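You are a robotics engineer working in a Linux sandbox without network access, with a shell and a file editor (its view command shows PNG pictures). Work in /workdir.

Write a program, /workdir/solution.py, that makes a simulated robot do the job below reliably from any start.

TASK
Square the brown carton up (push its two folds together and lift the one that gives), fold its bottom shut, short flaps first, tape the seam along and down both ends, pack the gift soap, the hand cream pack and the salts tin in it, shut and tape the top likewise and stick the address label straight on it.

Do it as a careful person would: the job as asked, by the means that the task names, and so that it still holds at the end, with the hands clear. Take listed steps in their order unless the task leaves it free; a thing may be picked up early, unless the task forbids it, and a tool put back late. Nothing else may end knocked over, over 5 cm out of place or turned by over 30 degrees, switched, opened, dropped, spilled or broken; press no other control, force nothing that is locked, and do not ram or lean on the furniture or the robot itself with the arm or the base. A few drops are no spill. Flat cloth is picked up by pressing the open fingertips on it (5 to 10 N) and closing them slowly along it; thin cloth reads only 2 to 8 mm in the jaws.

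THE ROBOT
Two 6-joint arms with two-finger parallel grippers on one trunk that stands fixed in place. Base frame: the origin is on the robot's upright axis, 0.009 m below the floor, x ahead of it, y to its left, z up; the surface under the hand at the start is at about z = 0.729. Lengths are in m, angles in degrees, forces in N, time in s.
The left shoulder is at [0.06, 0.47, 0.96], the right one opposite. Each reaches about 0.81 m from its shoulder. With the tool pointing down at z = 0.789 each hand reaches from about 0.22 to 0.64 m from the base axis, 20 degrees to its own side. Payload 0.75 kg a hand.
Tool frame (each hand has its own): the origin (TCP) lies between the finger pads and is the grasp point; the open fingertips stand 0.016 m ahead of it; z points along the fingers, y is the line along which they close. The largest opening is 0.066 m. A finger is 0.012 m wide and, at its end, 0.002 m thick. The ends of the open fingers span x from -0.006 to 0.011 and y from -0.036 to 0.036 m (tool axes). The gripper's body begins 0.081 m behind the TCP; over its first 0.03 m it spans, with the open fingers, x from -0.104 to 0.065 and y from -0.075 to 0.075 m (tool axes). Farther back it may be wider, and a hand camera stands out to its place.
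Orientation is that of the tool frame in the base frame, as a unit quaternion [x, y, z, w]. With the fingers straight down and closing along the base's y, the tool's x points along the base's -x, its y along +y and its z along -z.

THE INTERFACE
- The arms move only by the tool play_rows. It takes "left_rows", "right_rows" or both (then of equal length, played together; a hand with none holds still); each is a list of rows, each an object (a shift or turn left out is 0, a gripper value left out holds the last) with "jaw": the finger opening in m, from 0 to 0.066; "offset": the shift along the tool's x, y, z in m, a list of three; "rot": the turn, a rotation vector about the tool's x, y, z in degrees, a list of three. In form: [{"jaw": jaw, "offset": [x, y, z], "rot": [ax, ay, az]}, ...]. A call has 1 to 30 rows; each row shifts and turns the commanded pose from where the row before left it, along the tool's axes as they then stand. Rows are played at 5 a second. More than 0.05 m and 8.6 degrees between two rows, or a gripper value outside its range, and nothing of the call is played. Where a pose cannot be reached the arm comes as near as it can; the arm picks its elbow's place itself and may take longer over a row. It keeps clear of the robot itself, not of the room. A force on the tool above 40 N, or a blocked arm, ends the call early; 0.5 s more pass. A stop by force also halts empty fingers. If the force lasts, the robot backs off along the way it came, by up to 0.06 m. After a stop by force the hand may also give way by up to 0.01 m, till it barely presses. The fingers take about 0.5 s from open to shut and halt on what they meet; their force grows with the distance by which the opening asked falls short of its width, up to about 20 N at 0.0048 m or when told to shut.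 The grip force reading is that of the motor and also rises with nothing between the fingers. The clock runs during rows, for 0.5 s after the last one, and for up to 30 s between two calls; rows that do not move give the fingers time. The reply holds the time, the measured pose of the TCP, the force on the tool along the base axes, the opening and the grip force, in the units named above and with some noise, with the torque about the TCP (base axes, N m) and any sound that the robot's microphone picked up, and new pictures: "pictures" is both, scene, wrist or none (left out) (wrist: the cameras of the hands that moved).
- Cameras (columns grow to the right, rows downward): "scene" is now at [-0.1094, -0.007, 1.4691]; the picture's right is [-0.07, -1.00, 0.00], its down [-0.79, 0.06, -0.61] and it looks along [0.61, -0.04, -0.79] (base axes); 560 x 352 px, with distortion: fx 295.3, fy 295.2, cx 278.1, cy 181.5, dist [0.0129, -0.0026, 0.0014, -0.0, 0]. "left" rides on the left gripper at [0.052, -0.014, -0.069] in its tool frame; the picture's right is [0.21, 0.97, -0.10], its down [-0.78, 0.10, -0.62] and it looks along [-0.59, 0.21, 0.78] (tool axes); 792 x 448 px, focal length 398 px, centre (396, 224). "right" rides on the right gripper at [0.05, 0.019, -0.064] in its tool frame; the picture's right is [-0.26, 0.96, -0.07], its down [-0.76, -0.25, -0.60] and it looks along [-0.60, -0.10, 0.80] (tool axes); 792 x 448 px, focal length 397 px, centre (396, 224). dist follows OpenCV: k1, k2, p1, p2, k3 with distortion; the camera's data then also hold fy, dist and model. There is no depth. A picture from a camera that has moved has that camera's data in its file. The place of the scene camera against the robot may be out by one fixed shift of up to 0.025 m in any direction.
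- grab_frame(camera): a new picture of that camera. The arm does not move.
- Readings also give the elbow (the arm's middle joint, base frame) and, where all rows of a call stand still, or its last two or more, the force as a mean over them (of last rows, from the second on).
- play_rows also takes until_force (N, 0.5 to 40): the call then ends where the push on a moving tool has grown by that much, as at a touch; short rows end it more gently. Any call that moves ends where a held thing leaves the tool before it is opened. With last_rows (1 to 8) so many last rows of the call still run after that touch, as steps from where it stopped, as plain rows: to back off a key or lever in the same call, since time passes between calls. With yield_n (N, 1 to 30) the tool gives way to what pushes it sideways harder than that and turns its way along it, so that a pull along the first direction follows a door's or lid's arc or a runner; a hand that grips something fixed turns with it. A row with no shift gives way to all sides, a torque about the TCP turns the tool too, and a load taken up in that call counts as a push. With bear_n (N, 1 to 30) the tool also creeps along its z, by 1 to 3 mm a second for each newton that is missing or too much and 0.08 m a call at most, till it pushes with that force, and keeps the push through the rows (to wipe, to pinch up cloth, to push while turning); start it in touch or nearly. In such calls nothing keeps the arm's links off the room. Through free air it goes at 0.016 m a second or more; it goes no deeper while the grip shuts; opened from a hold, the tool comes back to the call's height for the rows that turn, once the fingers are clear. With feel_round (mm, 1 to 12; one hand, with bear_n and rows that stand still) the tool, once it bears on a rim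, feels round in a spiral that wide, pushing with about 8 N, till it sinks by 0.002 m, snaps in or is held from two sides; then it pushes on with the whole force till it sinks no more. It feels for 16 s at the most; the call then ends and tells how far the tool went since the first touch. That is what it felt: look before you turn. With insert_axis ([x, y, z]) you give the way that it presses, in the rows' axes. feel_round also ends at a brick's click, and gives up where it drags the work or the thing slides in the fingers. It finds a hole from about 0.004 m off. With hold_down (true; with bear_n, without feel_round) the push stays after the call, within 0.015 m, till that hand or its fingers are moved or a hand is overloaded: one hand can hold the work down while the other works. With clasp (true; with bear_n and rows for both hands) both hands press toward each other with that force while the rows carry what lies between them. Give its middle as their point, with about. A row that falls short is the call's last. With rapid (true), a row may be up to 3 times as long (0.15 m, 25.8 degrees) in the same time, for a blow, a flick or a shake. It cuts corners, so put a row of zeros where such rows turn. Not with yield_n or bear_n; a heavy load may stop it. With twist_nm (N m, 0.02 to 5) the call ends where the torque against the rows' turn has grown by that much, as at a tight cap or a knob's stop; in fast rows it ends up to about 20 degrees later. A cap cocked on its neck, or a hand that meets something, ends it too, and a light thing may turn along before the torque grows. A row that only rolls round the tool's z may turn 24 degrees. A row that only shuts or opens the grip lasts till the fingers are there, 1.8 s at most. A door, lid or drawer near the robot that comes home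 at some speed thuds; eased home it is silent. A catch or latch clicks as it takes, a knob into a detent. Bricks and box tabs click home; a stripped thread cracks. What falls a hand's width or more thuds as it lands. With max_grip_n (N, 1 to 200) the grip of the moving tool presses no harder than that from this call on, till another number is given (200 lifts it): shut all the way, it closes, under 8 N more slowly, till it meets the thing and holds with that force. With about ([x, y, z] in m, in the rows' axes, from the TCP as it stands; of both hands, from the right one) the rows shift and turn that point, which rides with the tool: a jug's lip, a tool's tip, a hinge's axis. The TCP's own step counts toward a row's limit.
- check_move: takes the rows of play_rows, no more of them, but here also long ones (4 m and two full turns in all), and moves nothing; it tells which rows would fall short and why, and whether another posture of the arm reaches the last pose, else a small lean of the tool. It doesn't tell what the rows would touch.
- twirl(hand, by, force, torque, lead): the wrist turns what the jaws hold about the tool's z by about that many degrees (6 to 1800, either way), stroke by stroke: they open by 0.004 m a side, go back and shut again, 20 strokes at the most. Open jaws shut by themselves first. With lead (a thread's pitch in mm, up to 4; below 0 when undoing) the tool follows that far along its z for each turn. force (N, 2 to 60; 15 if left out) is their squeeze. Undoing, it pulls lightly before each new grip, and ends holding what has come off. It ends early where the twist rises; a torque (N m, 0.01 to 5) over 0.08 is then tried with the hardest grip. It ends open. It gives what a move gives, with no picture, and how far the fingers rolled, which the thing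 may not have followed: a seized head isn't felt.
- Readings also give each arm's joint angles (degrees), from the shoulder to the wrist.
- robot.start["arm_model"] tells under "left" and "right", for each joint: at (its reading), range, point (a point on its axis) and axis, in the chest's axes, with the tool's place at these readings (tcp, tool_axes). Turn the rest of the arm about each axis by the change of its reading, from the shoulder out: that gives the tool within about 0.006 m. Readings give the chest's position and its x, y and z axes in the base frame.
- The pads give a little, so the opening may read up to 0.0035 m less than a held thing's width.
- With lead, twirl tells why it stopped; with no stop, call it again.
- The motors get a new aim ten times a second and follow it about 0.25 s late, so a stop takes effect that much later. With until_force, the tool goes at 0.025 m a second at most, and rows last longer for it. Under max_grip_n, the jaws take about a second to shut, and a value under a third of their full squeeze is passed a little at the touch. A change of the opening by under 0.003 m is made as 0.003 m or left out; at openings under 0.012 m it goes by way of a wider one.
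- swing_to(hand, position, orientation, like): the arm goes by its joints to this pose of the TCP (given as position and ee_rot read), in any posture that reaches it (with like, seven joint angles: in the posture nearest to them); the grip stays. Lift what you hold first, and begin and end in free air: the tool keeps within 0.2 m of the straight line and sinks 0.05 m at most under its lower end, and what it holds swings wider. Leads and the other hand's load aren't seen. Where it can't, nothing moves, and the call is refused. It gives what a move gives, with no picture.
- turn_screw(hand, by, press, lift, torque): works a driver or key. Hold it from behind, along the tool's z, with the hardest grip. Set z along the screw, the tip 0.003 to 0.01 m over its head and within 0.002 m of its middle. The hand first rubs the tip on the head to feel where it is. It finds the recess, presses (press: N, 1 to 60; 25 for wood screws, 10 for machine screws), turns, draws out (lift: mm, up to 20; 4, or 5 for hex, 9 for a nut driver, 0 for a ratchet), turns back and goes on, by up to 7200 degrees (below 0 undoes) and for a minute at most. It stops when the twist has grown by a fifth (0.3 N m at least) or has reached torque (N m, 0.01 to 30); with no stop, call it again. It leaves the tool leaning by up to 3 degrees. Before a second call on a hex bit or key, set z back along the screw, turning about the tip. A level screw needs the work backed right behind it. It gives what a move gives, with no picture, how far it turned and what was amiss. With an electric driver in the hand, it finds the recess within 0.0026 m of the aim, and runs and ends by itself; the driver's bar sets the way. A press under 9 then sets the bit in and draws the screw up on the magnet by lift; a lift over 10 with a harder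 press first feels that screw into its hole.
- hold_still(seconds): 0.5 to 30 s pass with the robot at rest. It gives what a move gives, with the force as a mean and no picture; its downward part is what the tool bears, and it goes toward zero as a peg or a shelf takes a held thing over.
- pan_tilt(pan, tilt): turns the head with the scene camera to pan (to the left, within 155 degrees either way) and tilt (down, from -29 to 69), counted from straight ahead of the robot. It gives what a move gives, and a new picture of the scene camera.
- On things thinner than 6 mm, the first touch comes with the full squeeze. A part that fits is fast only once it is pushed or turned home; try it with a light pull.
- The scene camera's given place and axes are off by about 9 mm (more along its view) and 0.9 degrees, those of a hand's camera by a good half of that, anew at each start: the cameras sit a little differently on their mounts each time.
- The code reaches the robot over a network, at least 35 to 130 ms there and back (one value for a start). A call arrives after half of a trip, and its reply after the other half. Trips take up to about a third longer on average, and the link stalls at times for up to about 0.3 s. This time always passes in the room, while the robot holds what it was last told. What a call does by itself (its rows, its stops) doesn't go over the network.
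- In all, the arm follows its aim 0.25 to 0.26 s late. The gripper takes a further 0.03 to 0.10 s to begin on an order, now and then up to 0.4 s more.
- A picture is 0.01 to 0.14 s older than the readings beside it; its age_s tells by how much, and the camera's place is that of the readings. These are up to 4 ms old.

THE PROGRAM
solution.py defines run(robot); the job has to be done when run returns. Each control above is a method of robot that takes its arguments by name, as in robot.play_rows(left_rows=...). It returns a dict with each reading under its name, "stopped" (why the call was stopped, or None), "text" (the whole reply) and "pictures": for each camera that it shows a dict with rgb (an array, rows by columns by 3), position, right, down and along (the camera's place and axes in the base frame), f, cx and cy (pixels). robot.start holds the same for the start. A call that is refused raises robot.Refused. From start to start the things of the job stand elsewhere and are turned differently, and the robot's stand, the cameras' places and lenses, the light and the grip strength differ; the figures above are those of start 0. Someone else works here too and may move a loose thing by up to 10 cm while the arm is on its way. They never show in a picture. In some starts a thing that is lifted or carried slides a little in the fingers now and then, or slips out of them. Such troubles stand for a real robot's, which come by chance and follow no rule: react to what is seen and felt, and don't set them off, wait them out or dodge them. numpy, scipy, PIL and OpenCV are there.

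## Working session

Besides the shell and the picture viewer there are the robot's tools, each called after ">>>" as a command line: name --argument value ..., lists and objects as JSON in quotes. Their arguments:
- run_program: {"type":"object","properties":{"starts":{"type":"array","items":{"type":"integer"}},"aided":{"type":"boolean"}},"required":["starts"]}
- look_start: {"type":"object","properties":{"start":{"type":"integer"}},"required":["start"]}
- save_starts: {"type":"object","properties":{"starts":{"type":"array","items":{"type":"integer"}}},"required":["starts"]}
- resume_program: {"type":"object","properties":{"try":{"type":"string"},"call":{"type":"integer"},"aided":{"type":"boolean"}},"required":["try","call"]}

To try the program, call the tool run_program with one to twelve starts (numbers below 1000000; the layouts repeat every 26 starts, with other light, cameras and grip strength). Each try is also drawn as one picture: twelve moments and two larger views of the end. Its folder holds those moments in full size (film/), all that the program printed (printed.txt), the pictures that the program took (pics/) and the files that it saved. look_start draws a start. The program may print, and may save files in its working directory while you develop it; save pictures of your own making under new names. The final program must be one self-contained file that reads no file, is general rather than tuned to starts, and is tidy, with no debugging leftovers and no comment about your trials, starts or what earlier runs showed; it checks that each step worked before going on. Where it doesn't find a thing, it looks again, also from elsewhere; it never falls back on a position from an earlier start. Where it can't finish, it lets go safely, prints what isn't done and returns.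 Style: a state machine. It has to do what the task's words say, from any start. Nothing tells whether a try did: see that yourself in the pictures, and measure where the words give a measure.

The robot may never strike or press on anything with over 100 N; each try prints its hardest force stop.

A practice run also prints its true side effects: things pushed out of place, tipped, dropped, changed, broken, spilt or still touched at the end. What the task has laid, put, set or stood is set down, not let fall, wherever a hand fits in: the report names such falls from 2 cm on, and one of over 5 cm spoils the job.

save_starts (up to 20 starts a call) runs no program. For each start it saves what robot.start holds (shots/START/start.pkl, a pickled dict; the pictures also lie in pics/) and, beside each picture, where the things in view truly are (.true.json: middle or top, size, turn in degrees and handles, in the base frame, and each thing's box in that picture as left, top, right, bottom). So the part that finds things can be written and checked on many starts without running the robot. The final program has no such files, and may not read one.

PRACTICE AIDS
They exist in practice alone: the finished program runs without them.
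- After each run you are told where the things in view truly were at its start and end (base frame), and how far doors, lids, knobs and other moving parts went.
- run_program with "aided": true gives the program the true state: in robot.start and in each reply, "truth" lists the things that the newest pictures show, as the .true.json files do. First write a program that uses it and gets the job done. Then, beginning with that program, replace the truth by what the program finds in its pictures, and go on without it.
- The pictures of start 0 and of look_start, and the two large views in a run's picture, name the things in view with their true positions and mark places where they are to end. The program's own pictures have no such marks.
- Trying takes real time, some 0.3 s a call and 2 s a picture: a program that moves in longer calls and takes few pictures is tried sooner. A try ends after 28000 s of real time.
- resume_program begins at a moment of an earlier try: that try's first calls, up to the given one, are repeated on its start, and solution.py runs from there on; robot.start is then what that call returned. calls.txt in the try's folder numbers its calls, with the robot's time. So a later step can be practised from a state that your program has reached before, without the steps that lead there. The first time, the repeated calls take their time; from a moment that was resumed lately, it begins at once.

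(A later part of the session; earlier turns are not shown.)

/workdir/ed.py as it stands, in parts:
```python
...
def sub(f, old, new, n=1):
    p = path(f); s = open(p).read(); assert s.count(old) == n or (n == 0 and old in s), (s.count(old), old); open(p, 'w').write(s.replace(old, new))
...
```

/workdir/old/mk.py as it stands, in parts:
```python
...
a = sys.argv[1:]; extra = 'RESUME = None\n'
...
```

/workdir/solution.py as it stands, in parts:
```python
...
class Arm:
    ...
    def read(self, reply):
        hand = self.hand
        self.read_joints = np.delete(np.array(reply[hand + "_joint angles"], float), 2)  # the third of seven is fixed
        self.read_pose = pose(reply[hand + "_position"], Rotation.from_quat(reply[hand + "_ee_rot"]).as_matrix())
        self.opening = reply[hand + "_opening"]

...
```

```bash
cd /workdir && sed -n 1074,1540p solution.py
```

```text
def out_of_tube(grasp):
    """The way back from a pinch of the lying tube's upper wall; the hand tips up to clear the trunk."""
    return [grasp @ pose(-back * EZ, turn(EX, -tilt))
            for tilt, back in ((8, -0.002), (19, 0.025), (27, 0.06), (30, 0.11))]


def at_flap(hand, hinge, inward, up, along=0.0, slant=28.0):
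    """The inner fingertip at a place in the frame of a flap's hinge, with the hand leaning away from the carton."""
    T = hinge @ placed(vec(inward, along, up), facing(hand, EX, slant), fingertip(hand, INNER))
    return within_reach(hand, T, fingertip(hand, INNER))


def on_top(top, x, y, z, way, slant):
    """Both fingertips over a place on the carton's top, the fingers slanting the given way."""
    return top @ placed(vec(x, y, z), tool_axes(lean(level(way), slant), level(way + 90)), TIP + 0.006 * EX)


def handy(gun, grasp):
    """The gun's place, turned and shifted as far as it takes to keep the wrist off its stop and the hand off the trunk."""
    bearing = heading((gun @ grasp)[:3, 3] - shoulder("right"))
    gun = pose(gun[:3, 3], turn(EZ, min(0.0, bearing - 15 - heading(gun[:, 0]))) @ gun[:3, :3])
    return shifted(gun, max(0.0, 0.022 - trunk_gap(gun @ grasp)) * EX)


def gun_shift(gun, other):
    """How far an end of the gun goes between two places."""
    return np.linalg.norm(apply(gun, [HANDLE, ROLLER]) - apply(other, [HANDLE, ROLLER]), axis=1).max()


class Job:
    """The state machine: each state is a method that does one step, checks it and names the next state."""

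    def __init__(self, robot):
        self.arms = Arms(robot)
        self.eyes = Eyes(self.arms)
        self.table, self.fold_height = 0.725, 0.0035
        self.carton = self.tray = self.board = self.gun = self.gun_home = self.label_way = None
        self.gun_in_hand, self.roller_miss = inverse(GUN_GRASP), np.zeros(3)
        self.maybe = []  # how else the carton may stand, while it is being moved
        self.flaps_held, self.strips = False, 0  # strips: how often the upper end has been taped
        self.goods, self.packed, self.taken_from = {}, [], None
        self.visits, self.troubles, self.steps_done = collections.Counter(), 0, 0
        self.misses = collections.Counter()  # how often in a row each state has not found a thing
        self.state = "calibrate"

    def work(self):
        while self.state and self.troubles < MOST_TROUBLES and self.visits[self.state] < MOST_VISITS:
            state = self.state
            self.visits[state] += 1
            try:
                self.state = getattr(self, state)()
                self.misses[state] = 0
            except (Trouble, ValueError, cv2.error) as trouble:
                print(f"{state}: {trouble}")
                self.troubles += 1
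                self.misses[state] += isinstance(trouble, Unseen)
                self.state = self.recover()
        if self.state:
            self.give_up()

    def has_gun(self):
        return self.arms["right"].holds(0.015)

    def has_good(self):
        return self.arms["left"].holds(0.022)

    # ------------------------------------------------------------ trouble

    def recover(self):
        """Takes the hands off the work, except one that keeps the flaps down, and names the state to go on with."""
        arms, state = self.arms, self.state
        arms.wait(1.5)
        gun, good = self.has_gun(), self.has_good()
        for hand, keep in (("right", gun or state == "bring_label"), ("left", good))[:1 if self.flaps_held else 2]:
            with contextlib.suppress(Trouble):
                if not keep:
                    arms.grip(hand, min(OPEN, arms[hand].opening + 0.015), rows=2, max_grip_n=200)
                T = arms[hand].aim
                rise = max(0.05, self.table + (0.36 if keep and state == "tape" else 0.23) - T[2, 3])
                arms.move({hand: [within_reach(hand, shifted(T, up * EZ)) for up in np.linspace(0.02, rise, 5)]},
                          speed=0.08, push={hand: NO_PUSH})
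            with contextlib.suppress(Trouble):
                arms.swing(hand, shifted(arms[hand].aim, 0.01 * EZ), arms[hand].aim_joints)
        return "return_gun" if gun else "put_good" if good else AFTER_TROUBLE.get(state, state)

    def review(self):
        """Sees how the carton has come to rest."""
        self.stand_back()
        carton = self.see_carton("left", "right")
        if not carton.upright:
            return "stand_up" if carton.angle > 78 else "square_up" if carton.angle > 12 else "make_room"
        if carton.flaps[LOWER, LEFT] > 45 and self.next_good():
            return "take_good"
        carton = self.see_carton("left", "right", flaps=(LEFT, RIGHT, FAR, NEAR))
        if carton.shut:
            carton.flaps[UPPER] = 90
            return "check_tape"
        return "fold_long_flaps" if carton.flaps[UPPER, [FAR, NEAR]].min() > 68 else "fold_short_flaps"

    def give_up(self):
        """Sets down what the hands hold, takes them off the work and says what is left."""
        with contextlib.suppress(Trouble):
            if self.has_gun():
                self.return_gun()
            if self.has_good():
                self.arms.glide({"left": within_reach("left", shifted(self.taken_from, 0.09 * EZ))})
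                self.arms.move({"left": self.taken_from}, speed=0.04)
        self.state, self.flaps_held = None, False
        self.recover()
        print("Not done:", ", ".join(STEPS[self.steps_done:]))

    # ------------------------------------------------------------ looking

    def look(self, *cameras):
        return [self.eyes.look(camera) for camera in cameras]

    def look_down(self, spots):
        """Brings the hands' cameras over places on the table, from elsewhere after each miss."""
        aside = (0.06, 0.13, 0.0)[self.misses[self.state] % 3]
        goals = {hand: self.watching(hand, vec(*spot[:2], self.table), 0.0, aside, 0.4) for hand, spot in spots.items()}
        self.arms.glide(goals, jaws=dict.fromkeys(goals, OPEN))

    def see_carton(self, *hands, flaps=()):
        """Seeks the carton where it is expected, then ever more widely, and measures the named upper flaps."""
        views = self.look(*hands, "scene")
        likely = [carton.resting_on(self.table) for carton in [self.carton] + self.maybe]
        for reach, yaws, enough in ((0, [0], 0.58), (0.11, (-12, 0, 12), 0.49), (0.11, range(-60, 61, 12), 0.45)):
            fits = [find_carton(views, like, around(like.place, reach, yaws)) for like in likely]
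            carton, support = max(fits, key=lambda fit: fit[1])
            if support >= enough:
                break
        else:
            raise Unseen("the carton is not as it should be")
        for side in flaps:
            carton.flaps[UPPER, side] = find_fold(views, carton, side)
        self.carton, self.maybe = carton, []
        return carton

    def confirm_carton(self):
        """A last look before the hands touch it."""
        before = self.carton
        if np.linalg.norm(self.see_carton("left", "right").middle - before.middle) > 0.008:
            raise Trouble("the carton has been moved")
        self.carton = before

    def see_good(self, views, name):
        """Seeks one of the goods beside the carton: on its usual face, else on the others."""
        good, best = None, 0.0
        for k, size in enumerate(usual_sizes(name)):
            if best < 0.7:
                found, support = find_good(views, name, size, vec(0.45, 0.36, self.table + 0.004), (0.54, 0.64), k > 0)
                if support > best + 0.05:
                    good, best = found, support
        if best < 0.35:
            raise Unseen(f"the {name} is not to be seen")
        self.goods[name] = good

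    def see_gun(self):
        views = self.look("right", "scene")
        fit = locate(views, gun_shape, [] if self.gun is None else [self.gun], (0.006, 0.006, 0.001, 2))
        if fit[2] < 0.7:
            fit = max(fit, find_gun(views, self.table), key=lambda found: found[2])
        if fit[2] < 0.55:
            raise Unseen("the tape gun is not to be seen")
        self.gun = fit[0]

    def see_held_gun(self):
        views = self.look("right", "scene")
        for view in views:
            view.hidden[:] = 0
        held, support = find_held_gun(views, self.arms["right"].pose, self.gun_in_hand)
        if support < 0.47:
            raise Trouble("the tape gun is not in the hand as it should be")
        return held

    def see_board(self):
        views, spread = self.look("right", "scene"), (0.012, 0.012, 0.001, 3)
        place, _, support = locate(views, board_shape, [self.board.place], spread)
        if support < 0.65:
            place, _, support = locate(views, board_shape, around(self.board.place, 0.11, (-10, 0, 10), 0.035), spread)
        if support < 0.45:
            raise Unseen("the tape board is not to be seen")
        self.board.place = place

    # ------------------------------------------------------------ moves that several states use

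    def watching(self, hand, target, origin=0.25, distance=0.35, height=0.38):
        """A pose beside and above a point, from which the hand's camera sees it beyond the gap between the fingers."""
        toward = unit((target - vec(origin, 0.47 * SIDE[hand], 0)) * (1, 1, 0))
        camera = self.eyes.on_tool[hand][:3, 3]
        for farther, roll in itertools.product((0, 0.05, 0.1, -0.05, -0.1), sorted(range(-90, 91, 15), key=abs)):
            p = vec(*(target - (distance + farther) * toward)[:2], self.table + height)
            axes = tool_axes(target - p, np.cross(EZ, toward)) @ tool_axes(TIP - 0.028 * EX - camera, EY).T
            T = placed(p, turn(target - p, roll) @ axes, camera)
            if postures(hand, T, 25):
                return T
        return rest_pose(hand)

    def stand_back(self, *hands):
        """Brings the hands to where their cameras see the carton, from another side after each miss."""
        origin = (0.25, 0.45, 0.6)[self.misses[self.state] % 3]
        goals = {hand: self.watching(hand, self.carton.middle, origin) for hand in hands or SIDE}
        self.arms.glide(goals, pace=6.0, jaws=dict.fromkeys(goals, OPEN))

    def work_place(self, best=BEST_REACHED, elbow_room=0.233):
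        """Where the standing carton, and the hands beside it, have room between the tray and the tape board."""
        outline = np.mgrid[-1:1:9j, -1:1:9j, 0:0:1j].reshape(3, -1).T * (LONG / 2, SHORT / 2, 0)
        outline = np.vstack([outline @ turn(EZ, -yaw) for yaw in (SHORT_FLAP_YAW, TAPING_YAW)])
        across = level(TAPING_YAW + 90)

        def merit(p):
            room = min(self.board.gap(p + outline) - 0.005, self.tray.gap(p + outline) - 0.005,
                       self.tray.gap(p + 0.17 * across) - 0.01,
                       np.linalg.norm((p - 0.185 * across - apply(self.gun, ROLL))[:2]) - ROLL_RADIUS - 0.02,
                       *[good.gap(p + elbow_room * across) - 0.025
                         for name, good in self.goods.items() if name not in self.packed])
            return min(room, 0.02) - 0.2 * np.linalg.norm(p - best)

        return max((best + vec(x, y, 0) for x in np.linspace(-0.02, 0.02, 5) for y in np.linspace(-0.03, 0.08, 23)),
                   key=merit)

    def calibrate(self):
        """Photographs the table from many postures to calibrate arms and cameras, and finds the flat carton."""
        for hand in SIDE:
            self.arms.swing(hand, rest_pose(hand))
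        self.arms.call("pan_tilt", pan=0, tilt=50)
        scene, views = self.eyes.look("scene"), []
        for hand in SIDE:
            for q in SURVEY_POSTURES + vec(3, 0, 0, 0, 0, 8) * (self.visits["calibrate"] - 1):
                self.arms.swing(hand, forward(hand, q), like=q)
                self.arms.wait(0.5)
                views.append(self.eyes.look(hand))
            self.arms.swing(hand, rest_pose(hand))
        points = self.eyes.calibrate(views, scene, self.table)
        ahead = np.argsort(np.linalg.norm(points - (0.43, 0, self.table), axis=1))[:400]
        self.table = np.median(points[ahead, 2]) - 0.011
        carton = find_flat_carton([scene] + views[::3], self.table)[0]
        carton, support = find_carton(views, carton, [carton.place])
        if support < 0.5:
            raise Unseen("the flat carton is not to be seen")
        self.carton, self.table = carton, carton.middle[2] - 0.0065
        return "survey"

    def survey(self):
        """Finds the goods, their tray, the tape gun and its board."""
        self.look_down({"left": (0.42, 0.38), "right": (0.43, -0.34)})
        views = self.look("left", "scene")
        for name in BERTHS:
            self.see_good(views, name)
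        amid = np.median([good.middle for good in self.goods.values()], 0)
        place, size, support = find_tray(views, vec(*amid[:2], self.table + 0.006))
        if support < 0.6:
            raise Unseen("the tray is not to be seen")
        self.tray = Block(place, (*(size + 0.007), TRAY_SIZE[2]))
        self.see_gun()
        self.board = Block(self.gun @ inverse(GUN_ON_BOARD), BOARD_SIZE)
        self.see_board()
        return "make_room"

    # ------------------------------------------------------------ squaring the carton up

    def make_room(self):
        """Slides the flat carton till it lies straight and near, and a finger fits beside each fold."""
        arms = self.arms
        self.stand_back()
        carton = self.see_carton("left", "right")
        yaw = heading(carton.place[:, 0])
        straight = turn(EZ, np.clip(yaw, 88, 91) - yaw)
        along, half = straight @ carton.place[:3, 0], straight @ (carton.corners()[0] - carton.middle)
        edge = np.outer(np.linspace(-1, 1, 11), (TALL / 2 + FLAP) * np.cross(along, EZ))

        def merit(middle):
            left, right = middle + half, middle - half
            room = min(self.tray.gap(left) - 0.02, self.tray.gap(left + edge), self.board.gap(right) - 0.008,
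                       self.board.gap(right + edge) + 0.005,
                       np.linalg.norm((right - 0.015 * along - apply(self.gun, ROLL))[:2]) - ROLL_RADIUS - 0.03,
                       *[good.gap(left + 0.02 * along) - 0.028 for good in self.goods.values()])
            stretch = max(0.0, abs(middle[0] - 0.43) - 0.01)
            return min(room, 0.009) - 0.08 * np.linalg.norm(middle - carton.middle) - 0.4 * stretch

        goal = max((carton.middle + vec(x, y, 0) for x in np.linspace(-0.1, 0.1, 21)
                    for y in np.linspace(-0.06, 0.06, 25)), key=merit)
        lies_well = merit(goal) < merit(carton.middle) + 0.004 and 85 < yaw < 96
        if lies_well or self.visits["make_room"] > 3 + 3 * self.visits["square_up"]:
            return "square_up"
        tips = {hand: vec(*carton.middle[:2], self.table + 0.011) + SIDE[hand] * 0.115 * level(yaw) for hand in SIDE}
        down = {hand: placed(tips[hand], facing(hand, -SIDE[hand] * level(yaw), 8), TIP) for hand in SIDE}
        slid = {hand: placed(goal, straight, carton.middle) @ down[hand] for hand in SIDE}
        arms.glide({hand: within_reach(hand, shifted(down[hand], 0.08 * EZ)) for hand in SIDE},
                   jaws=dict.fromkeys(SIDE, 0.0))
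        arms.move({hand: within_reach(hand, down[hand], reach=0.59) for hand in SIDE}, speed=0.06)
        arms.press(dict.fromkeys(SIDE, -4 * EZ))
        arms.move(slid, speed=0.02, turning=8, point=TIP,
                  push={hand: 1.5 * unit((slid[hand] - down[hand])[:3, 3] + 1e-6) - 4 * EZ for hand in SIDE})
        arms.press(dict.fromkeys(SIDE, -3 * EZ))
        arms.move({hand: within_reach(hand, shifted(slid[hand], 0.08 * EZ)) for hand in SIDE},
                  push=dict.fromkeys(SIDE, NO_PUSH))
        carton.place = placed(goal, straight, carton.middle) @ carton.place
        return "make_room"

    def square_up(self):
        """Pushes the two folds together, lifts the right one and bends the creases past square so that they stay."""
        arms = self.arms
        self.stand_back()
        carton = self.see_carton("left", "right")
        corner, along, start = carton.corners()[0], level(heading(carton.place[:, 0])), max(2.0, carton.angle)
        travel, effort = np.clip(corner[1] - LONG / 2 + 0.2, 0.07, 0.14), min(1.4, 0.8 + 0.2 * self.visits["square_up"])
        slide = lambda angle: travel * (max(0.0, cos(angle)) - cos(start)) * along
        left_fold = lambda angle: vec(*corner[:2], self.table) + slide(angle)

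        def left(angle, out=0.0, up=0.0025):
            roll, slant = np.interp(angle, (8, 17), (0, 90)), np.interp(angle, (40, 90), (0, 43))
            at_fold = facing("left", -along, np.interp(angle, (17, 40), (16, 2)))
            axes = turn(np.cross(EZ, along), slant) @ turn(EZ, roll) @ at_fold
            p = left_fold(angle) + out * along + (up + 0.035 * sin(slant) ** 2) * EZ
            return placed(p, axes, fingertip("left", OUTER) + 0.013 * EX)

        def right(angle, out=0.0, up=self.fold_height):
            slant, tip = np.interp(angle, (60, 95, 100), (14, 5, -8)), fingertip("right", OUTER)
            height = SHORT * sin(angle) + up + OPEN * max(0.0, sin(-slant))
            p = left_fold(angle) - (LONG + SHORT * cos(angle) + out) * along + height * EZ
            return within_reach("right", placed(p, facing("right", along, slant), tip), tip, 0.59)

        def span():
            return math.dist(*[apply(arms[hand].pose, fingertip(hand, OUTER)) for hand in SIDE])

        def bend(angle, force, **options):
            self.maybe = [carton.sheared(rest, corner + slide(angle)) for rest in (2, 12, 25, 40, 60, 85)]
            push = {"left": -force * along, "right": force * along - np.interp(angle, (60, 95, 100), (0, 3, 6)) * EZ}
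            arms.move({"left": left(angle), "right": right(angle)}, push=push, point=fingertip("left", OUTER),
                      **options)

        arms.glide({"left": left(start, 0.006, 0.08), "right": right(start, 0.006, 0.09)})
        arms.move({"left": left(start, 0.006, 0.035), "right": right(start, 0.006, 0.035)})
        self.confirm_carton()
        arms.move({"left": left(start, 0.006), "right": right(start, 0.006)}, speed=0.05)
        arms.settle(dict.fromkeys(SIDE, DESCENT), 0.002)
        arms.move({"left": left(start, 0.001), "right": right(start, 0.001)}, speed=0.01)
        arms.settle({hand: -0.007 * SIDE[hand] * along for hand in SIDE}, vec(0.003, 0.002, 0.0006))
        bend(start, 8 if start < 30 else 3, least=8)
        for angle, force in ((8, 16), (17, 15), (26, 13), (36, 10), (46, 7.5), (60, 5), (75, 3), (95, 2), (100, 1.5)):
            if angle > start:
                bend(angle, force * effort, speed=0.04, least=10 if angle < 10 else 1)
                excess = span() - np.linalg.norm(LONG * EX + SHORT * level(angle)) - 0.008
                if abs(excess) > 0.018:
                    bend(start, 8 if excess > 0 else 0, speed=0.04)
                    self.fold_height += math.copysign(0.001, excess)
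                    raise Trouble("the carton does not open between the fingers")
        arms.press({"left": NO_PUSH, "right": along - 6 * EZ})
        arms.move({"left": [left(100, 0.02, 0.06), left(70, 0.16, 0.2)]})
        arms.move({"right": [right(angle) for angle in (108, 117, 126, 135)]}, speed=0.04)
        arms.wait(12)
        arms.move({"right": [right(120, 0, 0.01), right(105, 0, 0.025), right(95, 0, 0.1)]}, speed=0.05,
                  push={"right": NO_PUSH})
        self.carton = carton.sheared(92, corner + slide(92) - 0.012 * along)
        return "review"

    def stand_up(self):
        """Pinches the upper wall and stands the open tube on its end."""
        arms, carton, self.steps_done = self.arms, self.carton, 1
        roof = pose(carton.corners()[1:3].mean(0), carton.place[:3, :3])
        grasp = roof @ pose((0, CARD / 2, -0.047), tool_axes(EZ, -EY))
        lying = grasp @ inverse(WALL_GRASP)
        standing = pose(self.work_place() + (self.table + FLAP + TALL / 2 + 0.001) * EZ, turn(EZ, SHORT_FLAP_YAW))
        arc = [shifted(between(lying, standing, t), (0.05 - 0.03 * t + 0.05 * sin(180 * t)) * EZ)
               for t in np.linspace(0, 1, 9)]
        way_in, way_up = out_of_tube(grasp)[::-1], [within_reach("right", K @ WALL_GRASP, reach=0.59) for K in arc]
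        arms.glide({"right": shifted(way_in[0], 0.08 * EZ)}, jaws={"right": 0.05})
        self.confirm_carton()
        self.maybe = [Carton(standing, 92)]
        try:
            arms.move({"right": way_in}, speed=0.06)
            arms.play({"right": [grasp] * 5}, jaws={"right": 0.0})
            if not arms["right"].holds(0.0005):
                raise Trouble("the fingers have missed the wall")
            arms.move({"right": way_up}, speed=0.08, turning=30, push={"right": EZ})
        except Trouble:
            # In the air the tube would hang on the opened fingers, so it is laid back first.
            if arms["right"].holds(0.0005):
                reached = np.argmin([np.linalg.norm(T - arms["right"].aim) for T in way_up])
                arms.move({"right": [*way_up[reached::-1], grasp]}, speed=0.05, turning=30, push={"right": NO_PUSH})
            arms.grip("right", 0.05, rows=2)
            arms.move({"right": out_of_tube(arms["right"].aim)}, speed=0.06)
            raise
        arms.move({"right": standing @ WALL_GRASP}, speed=0.03, push={"right": NO_PUSH})
        self.carton = self.maybe.pop()
        self.leave_wall()
        return "fold_short_flaps"

    def leave_wall(self):
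        self.arms.grip("right", 0.04, rows=2)
        self.arms.move({"right": within_reach("right", shifted(self.arms["right"].aim, 0.13 * EZ))},
                       speed=0.08, jaws={"right": OPEN})

    def set_carton(self, yaw):
        """Looks at the open carton, and moves it by its right wall if it stands awry."""
        arms = self.arms
        for _ in range(3):
            self.stand_back()
            carton = self.see_carton("left", "right")
            goal = pose(self.work_place() + carton.middle[2] * EZ, turn(EZ, yaw))
            if np.linalg.norm(goal[:3, 3] - carton.middle) < 0.02 and abs(wrap(heading(carton.place[:, 0]) - yaw)) < 6:
                return carton
            grasp = shifted(carton.place @ WALL_GRASP, SHORT / 2 * cos(carton.angle) * carton.place[:3, 0])
            arms.glide({"right": within_reach("right", shifted(grasp, 0.13 * EZ))})
            arms.move({"right": grasp}, speed=0.07)
            arms.grip("right", 0.0, rows=2)
            end, self.maybe = goal @ inverse(carton.place) @ grasp, [Carton(goal, carton.angle, carton.flaps)]
            arms.move({"right": [shifted(grasp, 0.004 * EZ), shifted(end, 0.004 * EZ), end]}, speed=0.05, turning=20)
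            self.carton, self.maybe = self.maybe[0], [carton]
            self.leave_wall()
        raise Trouble("the carton does not stay where it is put")

    # ------------------------------------------------------------ folding an end shut

    def fold(self, hand, hinge, along):
        """Pushes a flap over while the other hand backs the carton up."""
        other, inward = OTHER[hand], hinge[:3, 0]
        for r, up, force in FOLDING_PATH:
            ahead, down = force * unit((up, r))
            self.arms.move({hand: at_flap(hand, hinge, r, up, along), other: self.arms[other].aim}, speed=0.03,
                           push={hand: ahead * inward - down * EZ,
                                 other: self.arms[other].push[2] * EZ - ahead * inward})

    def fold_short_flaps(self):
        """Folds both short flaps in, and on past level for a while, so that they spring back to about level."""
        arms = self.arms
        carton = self.set_carton(SHORT_FLAP_YAW)
        near, far = carton.hinge(NEAR), carton.hinge(FAR)
        left, right = lambda *place: at_flap("left", near, *place), lambda *place: at_flap("right", far, *place)
        arms.glide({"left": left(-0.025, 0.1), "right": right(-0.025, 0.1)})
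        self.confirm_carton()
        arms.move({"left": left(-0.015, 0.058),
                   "right": [right(-0.02, 0.05), right(-0.014, -0.012), right(-0.006, -0.012)]}, speed=0.06)
        self.fold("left", near, 0.0)
        arms.move({"right": [right(-0.02, -0.005), right(-0.015, 0.058)]}, speed=0.08)
        self.fold("right", far, 0.0)
        deep = (0.05, -0.02), (0.045, -0.035), (0.04, -0.046), (0.033, -0.055)
        arms.move({"left": [left(*place) for place in deep[:2 if self.packed else 4]],
                   "right": [right(*place) for place in deep[:3 if self.packed else 4]]}, speed=0.04)
        arms.wait(14)
        out = (0.05, -0.02), (0.04, 0.05), (0.02, 0.14)
        arms.move({"left": [left(*place) for place in out], "right": [right(*place) for place in out]},
                  speed=0.08, push=dict.fromkeys(SIDE, NO_PUSH))
        carton.flaps[UPPER, [FAR, NEAR]] = 85
        self.stand_back()
        folds = self.see_carton("left", "right", flaps=(FAR, NEAR)).flaps[UPPER, [FAR, NEAR]]
        return "fold_long_flaps" if folds.min() > 68 else "fold_short_flaps"

    def fold_long_flaps(self):
        """Folds the left long flap in, then the right one.

        For the first, the right hand straddles the second: it backs the wall and keeps the near short flap down."""
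        arms = self.arms
        carton = self.set_carton(TAPING_YAW)
        left, right = carton.hinge(LEFT), carton.hinge(RIGHT)

        def straddle(out, up):
            T = placed(vec(-CARD - out, 0.048, up), facing("right", EX, 3), TIP - 0.02 * EY)
            return within_reach("right", right @ T)

        arms.glide({"left": at_flap("left", left, -0.025, 0.1, -0.035), "right": straddle(0.015, 0.1)},
                   jaws={"right": 0.04})
        self.confirm_carton()
        arms.move({"left": at_flap("left", left, -0.015, 0.058, -0.035),
                   "right": [straddle(0.015, 0.04), straddle(0.01, -0.01), straddle(0, -0.01)]}, speed=0.06)
```

```bash
cd /workdir && sed -n 1541,1981p solution.py
```

```text
        self.fold("left", left, -0.035)
        arms.move({"right": [straddle(0.012, 0.0), straddle(0.015, 0.1)]}, speed=0.08)
        arms.move({"right": [at_flap("right", right, -0.025, 0.1), at_flap("right", right, -0.015, 0.058)]},
                  speed=0.08, jaws={"right": OPEN})
        self.fold("right", right, 0.0)
        return "hold_shut"

    def astride(self, y, z):
        return on_top(self.carton.top(), -0.077, y, z, -52, 37)

    def hold_flaps(self):
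        self.arms.move({"left": [self.astride(*place) for place in ((0.02, 0.04), (0.008, 0.02), (0, 0))]}, speed=0.04)
        self.arms.press({"left": -10 * EZ})
        self.flaps_held = True

    def hold_shut(self):
        """The left hand takes both long flaps over, so that the right one is free for the tape gun."""
        arms = self.arms
        arms.move({"left": [at_flap("left", self.carton.hinge(LEFT), *place, -0.035)
                            for place in ((0.04, 0.04), (0.01, 0.08))]}, speed=0.08, push={"left": NO_PUSH})
        arms.move({"left": self.astride(0.035, 0.07)}, jaws={"left": 0.055})
        self.hold_flaps()
        arms.move({"right": [at_flap("right", self.carton.hinge(RIGHT), *place)
                             for place in ((0.04, 0.04), (-0.03, 0.1))]}, speed=0.08, push={"right": NO_PUSH})
        self.carton.flaps[UPPER] = 90
        return "take_gun"

    # ------------------------------------------------------------ taping

    def gun_load(self, tool, force=NO_PUSH):
        """The push that carries the gun and presses its roller on with a force."""
        lever = lambda point: apply(tool @ self.gun_in_hand, point) - tool[:3, 3]
        return np.r_[GUN_WEIGHT * EZ + force,
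                     np.cross(lever((0.01, 0, 0)), GUN_WEIGHT * EZ) + np.cross(lever(ROLLER), force)]

    def gun_at(self, roller, tilt):
        """The tool pose with the gun's roller at a place in the frame of the carton's top, nose down and tilted."""
        nose = lean(EX, tilt)
        axes = np.column_stack([nose, np.cross(-EY, nose), -EY])
        return self.carton.top() @ placed(vec(*roller), axes, ROLLER) @ inverse(self.gun_in_hand)

    def grip_gun(self, grasp, way_in, opening):
        """Comes to a grasp of the handle by poses in the gun's frame. Tells whether the gun stayed in its place."""
        arms, seen = self.arms, self.gun
        arms.glide({"right": seen @ shifted(grasp, GUN_HOVER)})
        for k, T in enumerate([*way_in, grasp]):
            self.see_gun()
            if np.linalg.norm(apply(self.gun, HANDLE) - apply(seen, HANDLE)) > 0.008:
                arms.move({"right": [seen @ back for back in [*way_in[:k][::-1], shifted(grasp, GUN_HOVER)]]})
                return False
            arms.move({"right": self.gun @ T}, speed=0.07, jaws={"right": opening})
        if self.gun_home is None:
            self.gun_home = self.gun
        if abs(arms.grip("right", 0.0, rows=3) - HANDLE_SIZE[1]) > 0.004:
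            raise Trouble("the fingers have missed the gun's handle")
        return True

    def slide_gun(self, goal):
        """Shifts the gun on its board, with the hand upright."""
        arms, grasp = self.arms, pose((-0.055, -0.018, 0), tool_axes(-EZ, EY))
        if self.grip_gun(grasp, [shifted(grasp, 0.05 * EZ)], 0.055):
            end = goal @ grasp
            arms.move({"right": [shifted(arms["right"].aim, 0.004 * EZ), shifted(end, 0.004 * EZ), end]}, speed=0.02)
            arms.grip("right", 0.055, rows=2)
            arms.move({"right": shifted(end, 0.14 * EZ)}, speed=0.08)
            self.gun = goal

    def roll(self, x, z, tilt, force=NO_PUSH, tolerance=1.0, speed=0.03):
        """Takes the roller to a place on the seam's line. Wrist and grip give, so the aim is corrected by sight."""
        arms, top, goal, force = self.arms, self.carton.top(), vec(x, 0, z), vec(*force) * (1 + 0.1 * self.strips)
        error = lambda held: (apply(inverse(top) @ arms["right"].pose @ held, ROLLER) - goal) * (np.abs(force) < 2.5)
        for _ in range(5):
            T = self.gun_at(goal - self.roller_miss, tilt)
            arms.move({"right": T}, speed=speed, least=3, point=apply(self.gun_in_hand, ROLLER),
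                      push={"right": self.gun_load(T, top[:3, :3] @ force)})
            held = self.see_held_gun()
            self.roller_miss = np.clip(self.roller_miss + 0.7 * error(held if force.any() else self.gun_in_hand),
                                       -0.03, 0.03)
            if not force.any():
                self.gun_in_hand = held
            if np.linalg.norm(error(held) * (1, 0.5, 1)) < tolerance:
                break

    def take_gun(self):
        """Lifts the tape gun by its handle and sees how it sits in the fingers."""
        arms = self.arms
        if self.misses["take_gun"]:
            self.look_down({"right": self.board.middle})
            self.see_gun()
        self.stand_back("right")
        self.see_carton("left", "right")
        place = handy(self.gun, GUN_GRASP)
        if gun_shift(self.gun, place) > 0.014:
            self.slide_gun(place)
            return "take_gun"
        if not self.grip_gun(GUN_GRASP, [shifted(GUN_GRASP, share * GUN_WAY_OUT) for share in (1, 0.5)], 0.052):
            return "take_gun"
        grasp, self.gun_in_hand = self.gun @ GUN_GRASP, inverse(GUN_GRASP)
        arms.move({"right": shifted(grasp, 0.03 * EZ)}, speed=0.03, push={"right": self.gun_load(grasp)})
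        arms.move({"right": shifted(grasp, GUN_HOVER)}, speed=0.08)
        self.gun_in_hand = self.see_held_gun()
        if (inverse(self.gun_in_hand) - GUN_GRASP)[2, 3] > 0.012:
            raise Trouble("the tape gun has slid to the fingertips")
        return "tape"

    def tape(self):
        """Rolls the tape up the far wall, along the seam and down the near wall, and cuts it."""
        arms, top, at, roll = self.arms, self.carton.top(), self.gun_at, self.roll
        wall = LONG / 2 + CARD + ROLLER_RADIUS
        self.roller_miss = np.zeros(3)
        arms.press({"left": -10 * EZ})
        arms.glide({"right": at(GUN_BESIDE, 15)}, push={"right": self.gun_load(at(GUN_BESIDE, 15))})
        self.gun_in_hand = self.see_held_gun()
        arms.move({"right": [at(p, 8) for p in ((0.07, -0.12, 0.045), (wall + 0.02, -0.02, 0.04),
                                                (wall + 0.018, 0, -0.014))]}, speed=0.08)
        # Rub the tape's end on the far wall till it is heard to pay out; roll it down, then up to the edge.
        roll(wall + 0.01, -0.02, 8)
        roll(wall + 0.006, -0.026, 8, tolerance=0.004)
        arms.heard = ""
        roll(wall, -0.026, 8, (-4, 0, 0), speed=0.007)
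        for force, z in zip((6, 6.5, 7, 7.5, 8), itertools.cycle((-0.03, -0.02))):
            roll(wall, z, 8, (-force, 0, 0))
            if "rip" in arms.heard:
                break
        roll(wall, -TAPE_END, 8, (-force, 0, 0), tolerance=0.004)
        for z in (-0.028, -0.018, -0.008):
            roll(wall, z, 8, (-force, 0, 2))
        # Along the seam; half way, the left hand steps off it onto the left flap.
        roll(wall + 0.004, 0.02, 8)
        roll(0.102, 0.02, 8, tolerance=0.005)
        for x in (0.102, 0.075, 0.035, -0.005):
            roll(x, ROLLER_RADIUS, 7, (-0.5, 0, -7))
        arms.move({"left": shifted(arms["left"].aim, 0.02 * EZ)}, speed=0.04, push={"left": NO_PUSH})
        arms.move({"left": [on_top(top, -0.075, 0.05, 0.02, -65, 45), on_top(top, -0.03, 0.06, 0.02, -90, 50)]})
        arms.move({"left": on_top(top, -0.03, 0.06, 0, -90, 50)}, speed=0.04)
        arms.press({"left": -14 * EZ})
        self.roller_miss[2] = 0.0
        for x, tilt in ((-0.035, 25), (-0.06, 45), (-0.085, 52), (-0.102, 57)):
            roll(x, ROLLER_RADIUS, tilt, (-0.5, 0, -7))
        # Down the near wall; tipping the gun there brings its blade through the tape.
        roll(-wall - 0.01, 0.014, 57)
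        roll(-wall - 0.005, -0.01, 57, tolerance=0.004)
        for z, force in ((-0.008, 4), (-0.012, 7), (-0.024, 7), (-0.035, 7)):
            roll(-wall, z, 57, (force, 0, 0))
        roll(-wall, -TAPE_END, 57, (7, 0, 0), tolerance=0.004)
        roll(-wall, -TAPE_END + 0.004, 45, (6, 0, 0))
        roll(-wall - 0.02, -TAPE_END + 0.004, 38)
        arms.move({"right": [at((-wall - 0.02, 0, -0.02), 40), at((-wall - 0.015, -0.14, 0.04), 40)]}, speed=0.06)
        self.flaps_held, self.strips = False, self.strips + 1
        arms.move({"left": shifted(arms["left"].aim, vec(0, 0.05, 0.06))}, speed=0.08, push={"left": NO_PUSH},
                  jaws={"left": OPEN})
        arms.move({"right": at(GUN_BESIDE, 15)})
        return "return_gun"

    def laying_grasp(self):
        """The tool's pose on the gun as it lands. A gun that droops far is left to turn back in the fingers,
        since the gripper's body would meet the table if the hand leant over as much."""
        grasp = inverse(self.gun_in_hand)
        slant = math.degrees(math.acos(-grasp[2, 2]))
        return pose(grasp[:3, 3], turn(EY, max(0.0, slant - 47)) @ grasp[:3, :3])

    def return_gun(self):
        """Lays the gun where it was taken from, or as near to there as the hand can get."""
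        arms = self.arms
        if self.has_gun():
            down = handy(self.gun_home, GUN_GRASP) @ self.laying_grasp()
            arms.glide({"right": shifted(down, GUN_HOVER)}, push={"right": self.gun_load(down)})
            with contextlib.suppress(Trouble):
                self.gun_in_hand = self.see_held_gun()
            self.gun = handy(self.gun_home, self.laying_grasp())
            for up in (0.08, 0.055, 0.035, 0.017, 0.0):
                down = shifted(self.gun @ self.laying_grasp(), up * EZ)
                arms.move({"right": down}, speed=max(0.03, up))
                held_up = (arms["right"].pose - down)[2, 3]
                if held_up > 0.01:
                    break
            arms.press({"right": NO_PUSH})
            arms.grip("right", 0.05, rows=2)
            if gun_shift(self.gun, self.gun_home) < 0.015:
                self.gun_home = None
            arms.move({"right": [shifted(down, self.gun[:3, :3] @ way) for way in (GUN_WAY_OUT, GUN_HOVER)]},
                      speed=0.08)
        return "take_gun" if self.flaps_held else "check_tape"

    def check_tape(self):
        """Sees that the tape runs all along the seam and down both ends."""
        self.stand_back()
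        carton = self.see_carton("left", "right")
        views = self.look("left", "scene")
        self.arms.glide({"right": self.watching("right", carton.middle, 0.7, 0.3, 0.26)})
        bare = bare_length(views + self.look("right"), carton)
        self.stand_back("right")
        if bare > 0.015:
            if not self.see_carton("left", "right", flaps=(LEFT, RIGHT)).shut:
                return "fold_long_flaps"
            self.carton = carton
            if self.strips < MOST_STRIPS:
                self.arms.glide({"left": self.astride(0.035, 0.07)}, jaws={"left": 0.055})
                self.hold_flaps()
                return "take_gun"
            print(f"Perhaps not done: the flaps stay shut, but no tape shows along {100 * bare:.0f} cm")
        self.steps_done, self.strips = 4 if self.packed else 2, 0
        return "take_label" if self.packed else "turn_over"

    # ------------------------------------------------------------ packing

    def turn_over(self):
        """Clasps the long walls and rolls the carton onto its bottom: the left hand turns it about the right one."""
        arms = self.arms
        self.stand_back()
        carton = self.see_carton("left", "right")
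        across = carton.place[:3, 1]
        start = carton.middle - 0.015 * EZ
        end = self.work_place(vec(0.38, 0.005, 0), 0.18) + (self.table + TALL / 2 + CARD + 0.015) * EZ
        high = vec(*end[:2], self.table + 0.185)

        def clasp(middle, gap, dip, roll):
            poses = {}
            for hand, slant, spun in (("left", dip, roll), ("right", 28, 180)):
                out = SIDE[hand] * across
                axes = turn(np.cross(out, EZ), slant) @ turn(across, spun) @ tool_axes(-out, np.cross(EZ, out))
                poses[hand] = placed(middle + (SHORT / 2 + CARD + gap + 0.007 * sin(slant)) * out, axes, TIP)
            return poses

        arms.glide(clasp(start + 0.1 * EZ, 0.04, 20, 0), like={"right": PIVOT_POSTURE})
        arms.move(clasp(start, 0.012, 11, 0), speed=0.08, jaws={"left": OPEN, "right": 0.0})
        arms.settle(dict.fromkeys(SIDE, DESCENT))
        self.confirm_carton()
        self.maybe = [Carton(pose(end - 0.015 * EZ, carton.place[:3, :3]), 180 - carton.angle, [[90] * 4, [0] * 4])]
        arms.move(clasp(start, -0.001, 11, 0), speed=0.02)
        arms.press({hand: -SIDE[hand] * 11 * across for hand in SIDE}, rows=6)
        arms.move(clasp(start + 0.02 * EZ, -0.001, 6, 0), speed=0.04)
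        arms.move(clasp(high, -0.001, 0, 0), speed=0.05)
        for roll in (-90, -180):
            arms.move(clasp(high, -0.001, 0, roll), turning=30)
        arms.move(clasp(end + 0.02 * EZ, -0.001, 9, -180), speed=0.05)
        arms.move(clasp(end - 0.004 * EZ, -0.001, 9, -180), speed=0.03)
        arms.press(dict.fromkeys(SIDE, NO_PUSH), rows=6)
        arms.move(clasp(end + 0.02 * EZ, 0.025, 12, -180), speed=0.05)
        arms.move(clasp(end + 0.16 * EZ, 0.07, 30, -180), jaws={"right": OPEN})
        self.carton, self.maybe = self.maybe[0], [carton]
        return "review"

    def next_good(self):
        return next((name for name in BERTHS if name not in self.packed), None)

    def take_good(self):
        """Picks the next of the goods up, with a last look from just above it."""
        arms, name = self.arms, self.next_good()
        self.stand_back()
        self.see_carton("left", "right")
        self.look_down({"left": self.goods[name].middle})
        views = self.look("left", "scene")
        for other in BERTHS:
            if other not in self.packed:
                self.see_good(views, other)
        grasp = self.grasp_of(name)
        arms.glide({"left": within_reach("left", shifted(grasp, 0.09 * EZ))})
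        arms.move({"left": shifted(grasp, 0.035 * EZ)}, speed=0.08)
        arms.settle({"left": DESCENT})
        good, filled = measure_good(views, self.eyes.look("left"), name, self.goods[name])
        if filled < 0.6:
            arms.move({"left": within_reach("left", shifted(grasp, 0.15 * EZ))})
            return "take_good"
        grasp = self.taken_from = shifted(grasp, good.middle - self.goods[name].middle)
        self.goods[name] = good
        arms.move({"left": [shifted(grasp, 0.03 * EZ), grasp]}, speed=0.03)
        opening = arms.grip("left", 0.0, rows=3, max_grip_n=GOODS_GRIP)
        if abs(opening - good.size[1]) > 0.007:
            arms.grip("left", OPEN, rows=2)
            raise Trouble(f"the fingers have not closed on the {name}")
        arms.move({"left": [shifted(grasp, 0.03 * EZ), within_reach("left", shifted(grasp, 0.09 * EZ))]},
                  speed=0.08, push={"left": EZ})
        self.check_held(name)
        return "put_good"

    def check_held(self, name):
        if self.arms["left"].opening < self.goods[name].size[1] - 0.01:
            raise Trouble(f"the {name} has slipped out of the fingers")

    def put_good(self):
        """Sets it down in the carton. The hand slants so that its body passes between the flaps."""
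        arms, name = self.arms, self.next_good()
        x, y, way, slant = BERTHS[name]

        def at(x_share, y_share, up):
            floor = pose((*self.carton.middle[:2], self.table + 2 * CARD + self.goods[name].size[2]),
                         self.carton.place[:3, :3])
            return floor @ pose((x_share * x, y_share * y, up), tool_axes(lean(level(way), slant), level(way + 90)))

        arms.glide({"left": shifted(at(0, 1, 0.22), 0.25 * EY)})
        self.see_carton("right")
        self.check_held(name)
        arms.glide({"left": within_reach("left", at(0.5, 0.3, 0.2))})
        arms.move({"left": [at(0.6, 0.3, 0.155), at(0.7, 0.9, 0.13), at(0.85, 0.9, 0.09), at(0.95, 0.9, 0.045)]},
                  speed=0.06)
        arms.settle({"left": DESCENT})
        arms.move({"left": at(1, 1, 0)}, speed=0.03, push={"left": NO_PUSH})
        self.check_held(name)
        arms.grip("left", min(OPEN, arms["left"].opening + 0.012), rows=2)
        self.packed.append(name)
        arms.move({"left": [at(1, 1, 0.03), at(0.85, 1, 0.09), within_reach("left", at(0.6, 1, 0.19))]}, speed=0.07)
        arms.grip("left", OPEN, max_grip_n=200)
        return "take_good" if self.next_good() else "check_goods"

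    def check_goods(self):
        """Looks into the carton, and beside it for what does not show there."""
        floor = vec(*self.carton.middle[:2], self.table + 2 * CARD)
        self.arms.glide({"left": self.watching("left", floor, 0.0, 0.06, 0.4)}, jaws={"left": OPEN})
        views = self.look("left")
        for name, good in list(self.goods.items()):
            support = find_good(views, name, good.size, floor, (0.16, 0.12), good.lying)[1]
            if name not in self.packed and support > 0.5:
                self.packed.append(name)
            elif name in self.packed and support < 0.15:
                self.look_down({"left": good.middle})
                with contextlib.suppress(Trouble):
                    self.see_good(self.look("left", "scene"), name)
                    self.packed.remove(name)
        if self.next_good():
            return "take_good"
        self.steps_done = 3
        return "fold_short_flaps"

    def grasp_of(self, name):
        """The grasp near the top of one of the goods that is best to reach and keeps the fingers off the others."""
        good, options = self.goods[name], []
        others = [self.goods[other] for other in BERTHS if other not in (name, *self.packed)]
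        tin, slant = name == TIN and not good.lying, BERTHS[name][3]
        for side, skew, less in itertools.product(range(0, 360, 30 if tin else 180), (0, -10, 10), (0, 14)):
            way = heading(good.place[:, 0]) + side
            p = good.middle + (good.size[2] / 2 - 0.004) * EZ + (-0.006 if tin else 0.004) * level(way)
            T = pose(p, tool_axes(lean(level(way + skew), slant - less), level(way + skew + 90)))
            room = min([other.gap(apply(T, [TIP + 0.04 * EY, TIP - 0.04 * EY])) for other in others]
                       + [0.015, trunk_gap(T) - 0.01])
            for low, high in zip(postures("left", T, 4), postures("left", shifted(T, 0.09 * EZ), 4)):
                ease = min(joint_margin(low) + 25, abs(low[4]), abs(high[4]), 25) - 0.02 * abs(low[5])
                options.append((ease + 2000 * room - abs(skew) - 0.7 * less, T))
        if not options:
            raise Trouble(f"the {name} is out of reach")
        return max(options, key=lambda option: option[0])[1]

    # ------------------------------------------------------------ the label

    def take_label(self):
        """Pinches the corner that overhangs the feeder and peels the label off."""
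        arms = self.arms
        self.look_down({"right": self.board.middle})
        self.see_board()
        label = self.board.place @ LABEL_ON_BOARD

        def at(back, shift=0):
            axes = tool_axes(lean(self.label_way, 72), EZ)
            return label @ placed(LABEL_PINCH + shift - back * self.label_way, axes, TIP)

        for way in range(78, 100, 2):
            self.label_way = level(way)
            if trunk_gap(at(0.04, -0.02 * EZ)) > 0.008:
                break
        arms.glide({"right": at(0.05, 0.08 * EZ)}, like={"right": LEVEL_POSTURE}, jaws={"right": 0.03})
        arms.move({"right": at(0.04, 0.004 * EZ)}, speed=0.06)
        arms.settle({"right": DESCENT})
        arms.move({"right": at(0)}, speed=0.03)
        arms.grip("right", 0.0, rows=3)
        arms.move({"right": [at(0, shift) for shift in ((-0.01, 0, 0.01), (-0.02, 0, 0.04), (-0.02, 0, 0.12))]},
                  speed=0.04)
        if shows_label(self.eyes.look("scene"), label):
            raise Trouble("the label has stayed on its feeder")
        return "bring_label"

    def with_label(self, up, pitch, back=0.0):
        way = self.label_way
        return self.carton.top() @ placed(LABEL_PLACE + LABEL_PINCH + up * EZ - back * way,
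                                          turn(EY, pitch) @ tool_axes(way, EZ), TIP)

    def bring_label(self):
        """Carries the label to just above its place, in line with the carton."""
        arms, at = self.arms, self.with_label
        self.stand_back("left")
        self.see_carton("left")
        arms.glide({"right": at(0.13, 12, 0.04)}, like={"right": LEVEL_POSTURE})
        arms.move({"right": [at(0.09, 12), at(0.06, 10)]}, speed=0.06)
        arms.settle({"right": DESCENT})
        return "lay_label"

    def dab(self, x, y):
        """Lifts the left fingertips and presses them on another place of the carton's top."""
        arms, over = self.arms, lambda z: on_top(self.carton.top(), x, y, z, -70, 45)
        arms.press({"left": NO_PUSH}, rows=2)
        arms.move({"left": [shifted(arms["left"].aim, 0.01 * EZ), over(0.012), over(0.002)]}, speed=0.06, least=2)
        arms.press({"left": -6 * EZ}, rows=3)

    def lay_label(self):
        """Lays the label along the right flap, far end first; the left hand holds it while the right one lets go."""
        arms, at = self.arms, self.with_label
        arms.move({"right": [at(0.035, 10, -0.003), at(0.012, 20)]}, speed=0.02)
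        arms.glide({"left": on_top(self.carton.top(), *(LABEL_PLACE + (0.045, 0, 0.07)), -70, 45)}, jaws={"left": 0.0})
        for x in (0.045, 0.02, -0.005):
            self.dab(LABEL_PLACE[0] + x, LABEL_PLACE[1])
        arms.play({"right": [at(0.019, 20)] * 3}, jaws={"right": 0.016})
        arms.move({"right": shifted(at(0.014, 20), -0.04 * EY)}, speed=0.015)
        arms.move({"right": [shifted(at(0.014, 20), away) for away in ((0.02, -0.08, 0.05), (0.06, -0.14, 0.13))]},
                  speed=0.08)
        arms.move({"left": shifted(arms["left"].aim, 0.08 * EZ)}, speed=0.06, push={"left": NO_PUSH})
        return "press_label"

    def press_label(self):
        """Sees where the label has come to lie, and dabs it down all over."""
        arms = self.arms
        self.stand_back()
        top = self.see_carton("left", "right").top()
        views = self.look("left", "right", "scene")
        label, _, support = find_label(views, top)
        if support < 0.66 and not shows_label(views[2], label):
            if shows_label(views[2], self.board.place @ LABEL_ON_BOARD):
                return "take_label"
            raise Unseen("the label is not to be seen")
        label = inverse(top) @ label
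        arms.glide({"left": on_top(top, *label[:2, 3], 0.07, -70, 45)}, jaws={"left": 0.0})
        for x in (0.05, 0.03, 0.01, -0.01, -0.03, -0.05):
            for y in (0.024, -0.024):
                self.dab(*apply(label, (x, y, 0))[:2])
            self.see_carton("right")
        arms.move({"left": shifted(arms["left"].aim, 0.08 * EZ)}, speed=0.06, push={"left": NO_PUSH})
        skew = abs(wrap(heading(label[:, 0]), 90))
        if skew > 10:
            print(f"Not done: the label is {skew:.0f} degrees from straight")
        self.steps_done = 5
        return "tidy_up"

    def tidy_up(self):
        """Takes the hands clear, and slides the tape gun back if it had to be shifted."""
        self.stand_back()
        if self.gun_home is not None and gun_shift(self.gun, self.gun_home) > 0.025:
            self.slide_gun(self.gun_home)
            return "tidy_up"
        return None


def run(robot):
    Job(robot).work()
```

```bash
cd /workdir && ./py - <<'E'
from ed import *
sub(60,'''"""The gun's place, turned and shifted as far as it takes to keep the wrist off its stop and the hand off the trunk."""''','''"""The gun's place, turned and shifted so that the wrist keeps off its stop and the hand off the trunk."""''')
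E
./mk.py --final && awk 'length>120' solution.py; ./py - <<'E'
import ast,re,collections
src=open('solution.py').read()
t=ast.parse(src)
names=collections.Counter(re.findall(r'[A-Za-z_]\w*',src))
for n in ast.walk(t):
    if isinstance(n,(ast.FunctionDef,ast.ClassDef)) and names[n.name]<2: print('unused',n.name)
    if isinstance(n,ast.Name) and isinstance(n.ctx,ast.Store) and names[n.id]<2: print('unused',n.id)
for f in ast.walk(t):
    if isinstance(f,ast.FunctionDef):
        st={n.id for n in ast.walk(f) if isinstance(n,ast.Name) and isinstance(n.ctx,ast.Store)}|{a.arg for a in f.args.args}
        ld={n.id for n in ast.walk(f) if isinstance(n,ast.Name) and isinstance(n.ctx,ast.Load)}
        if st-ld-{'_','self'}: print(f.name,st-ld-{'_','self'})
E
cp solution.py tmp/final_v1.py
```

```text
unused run
```

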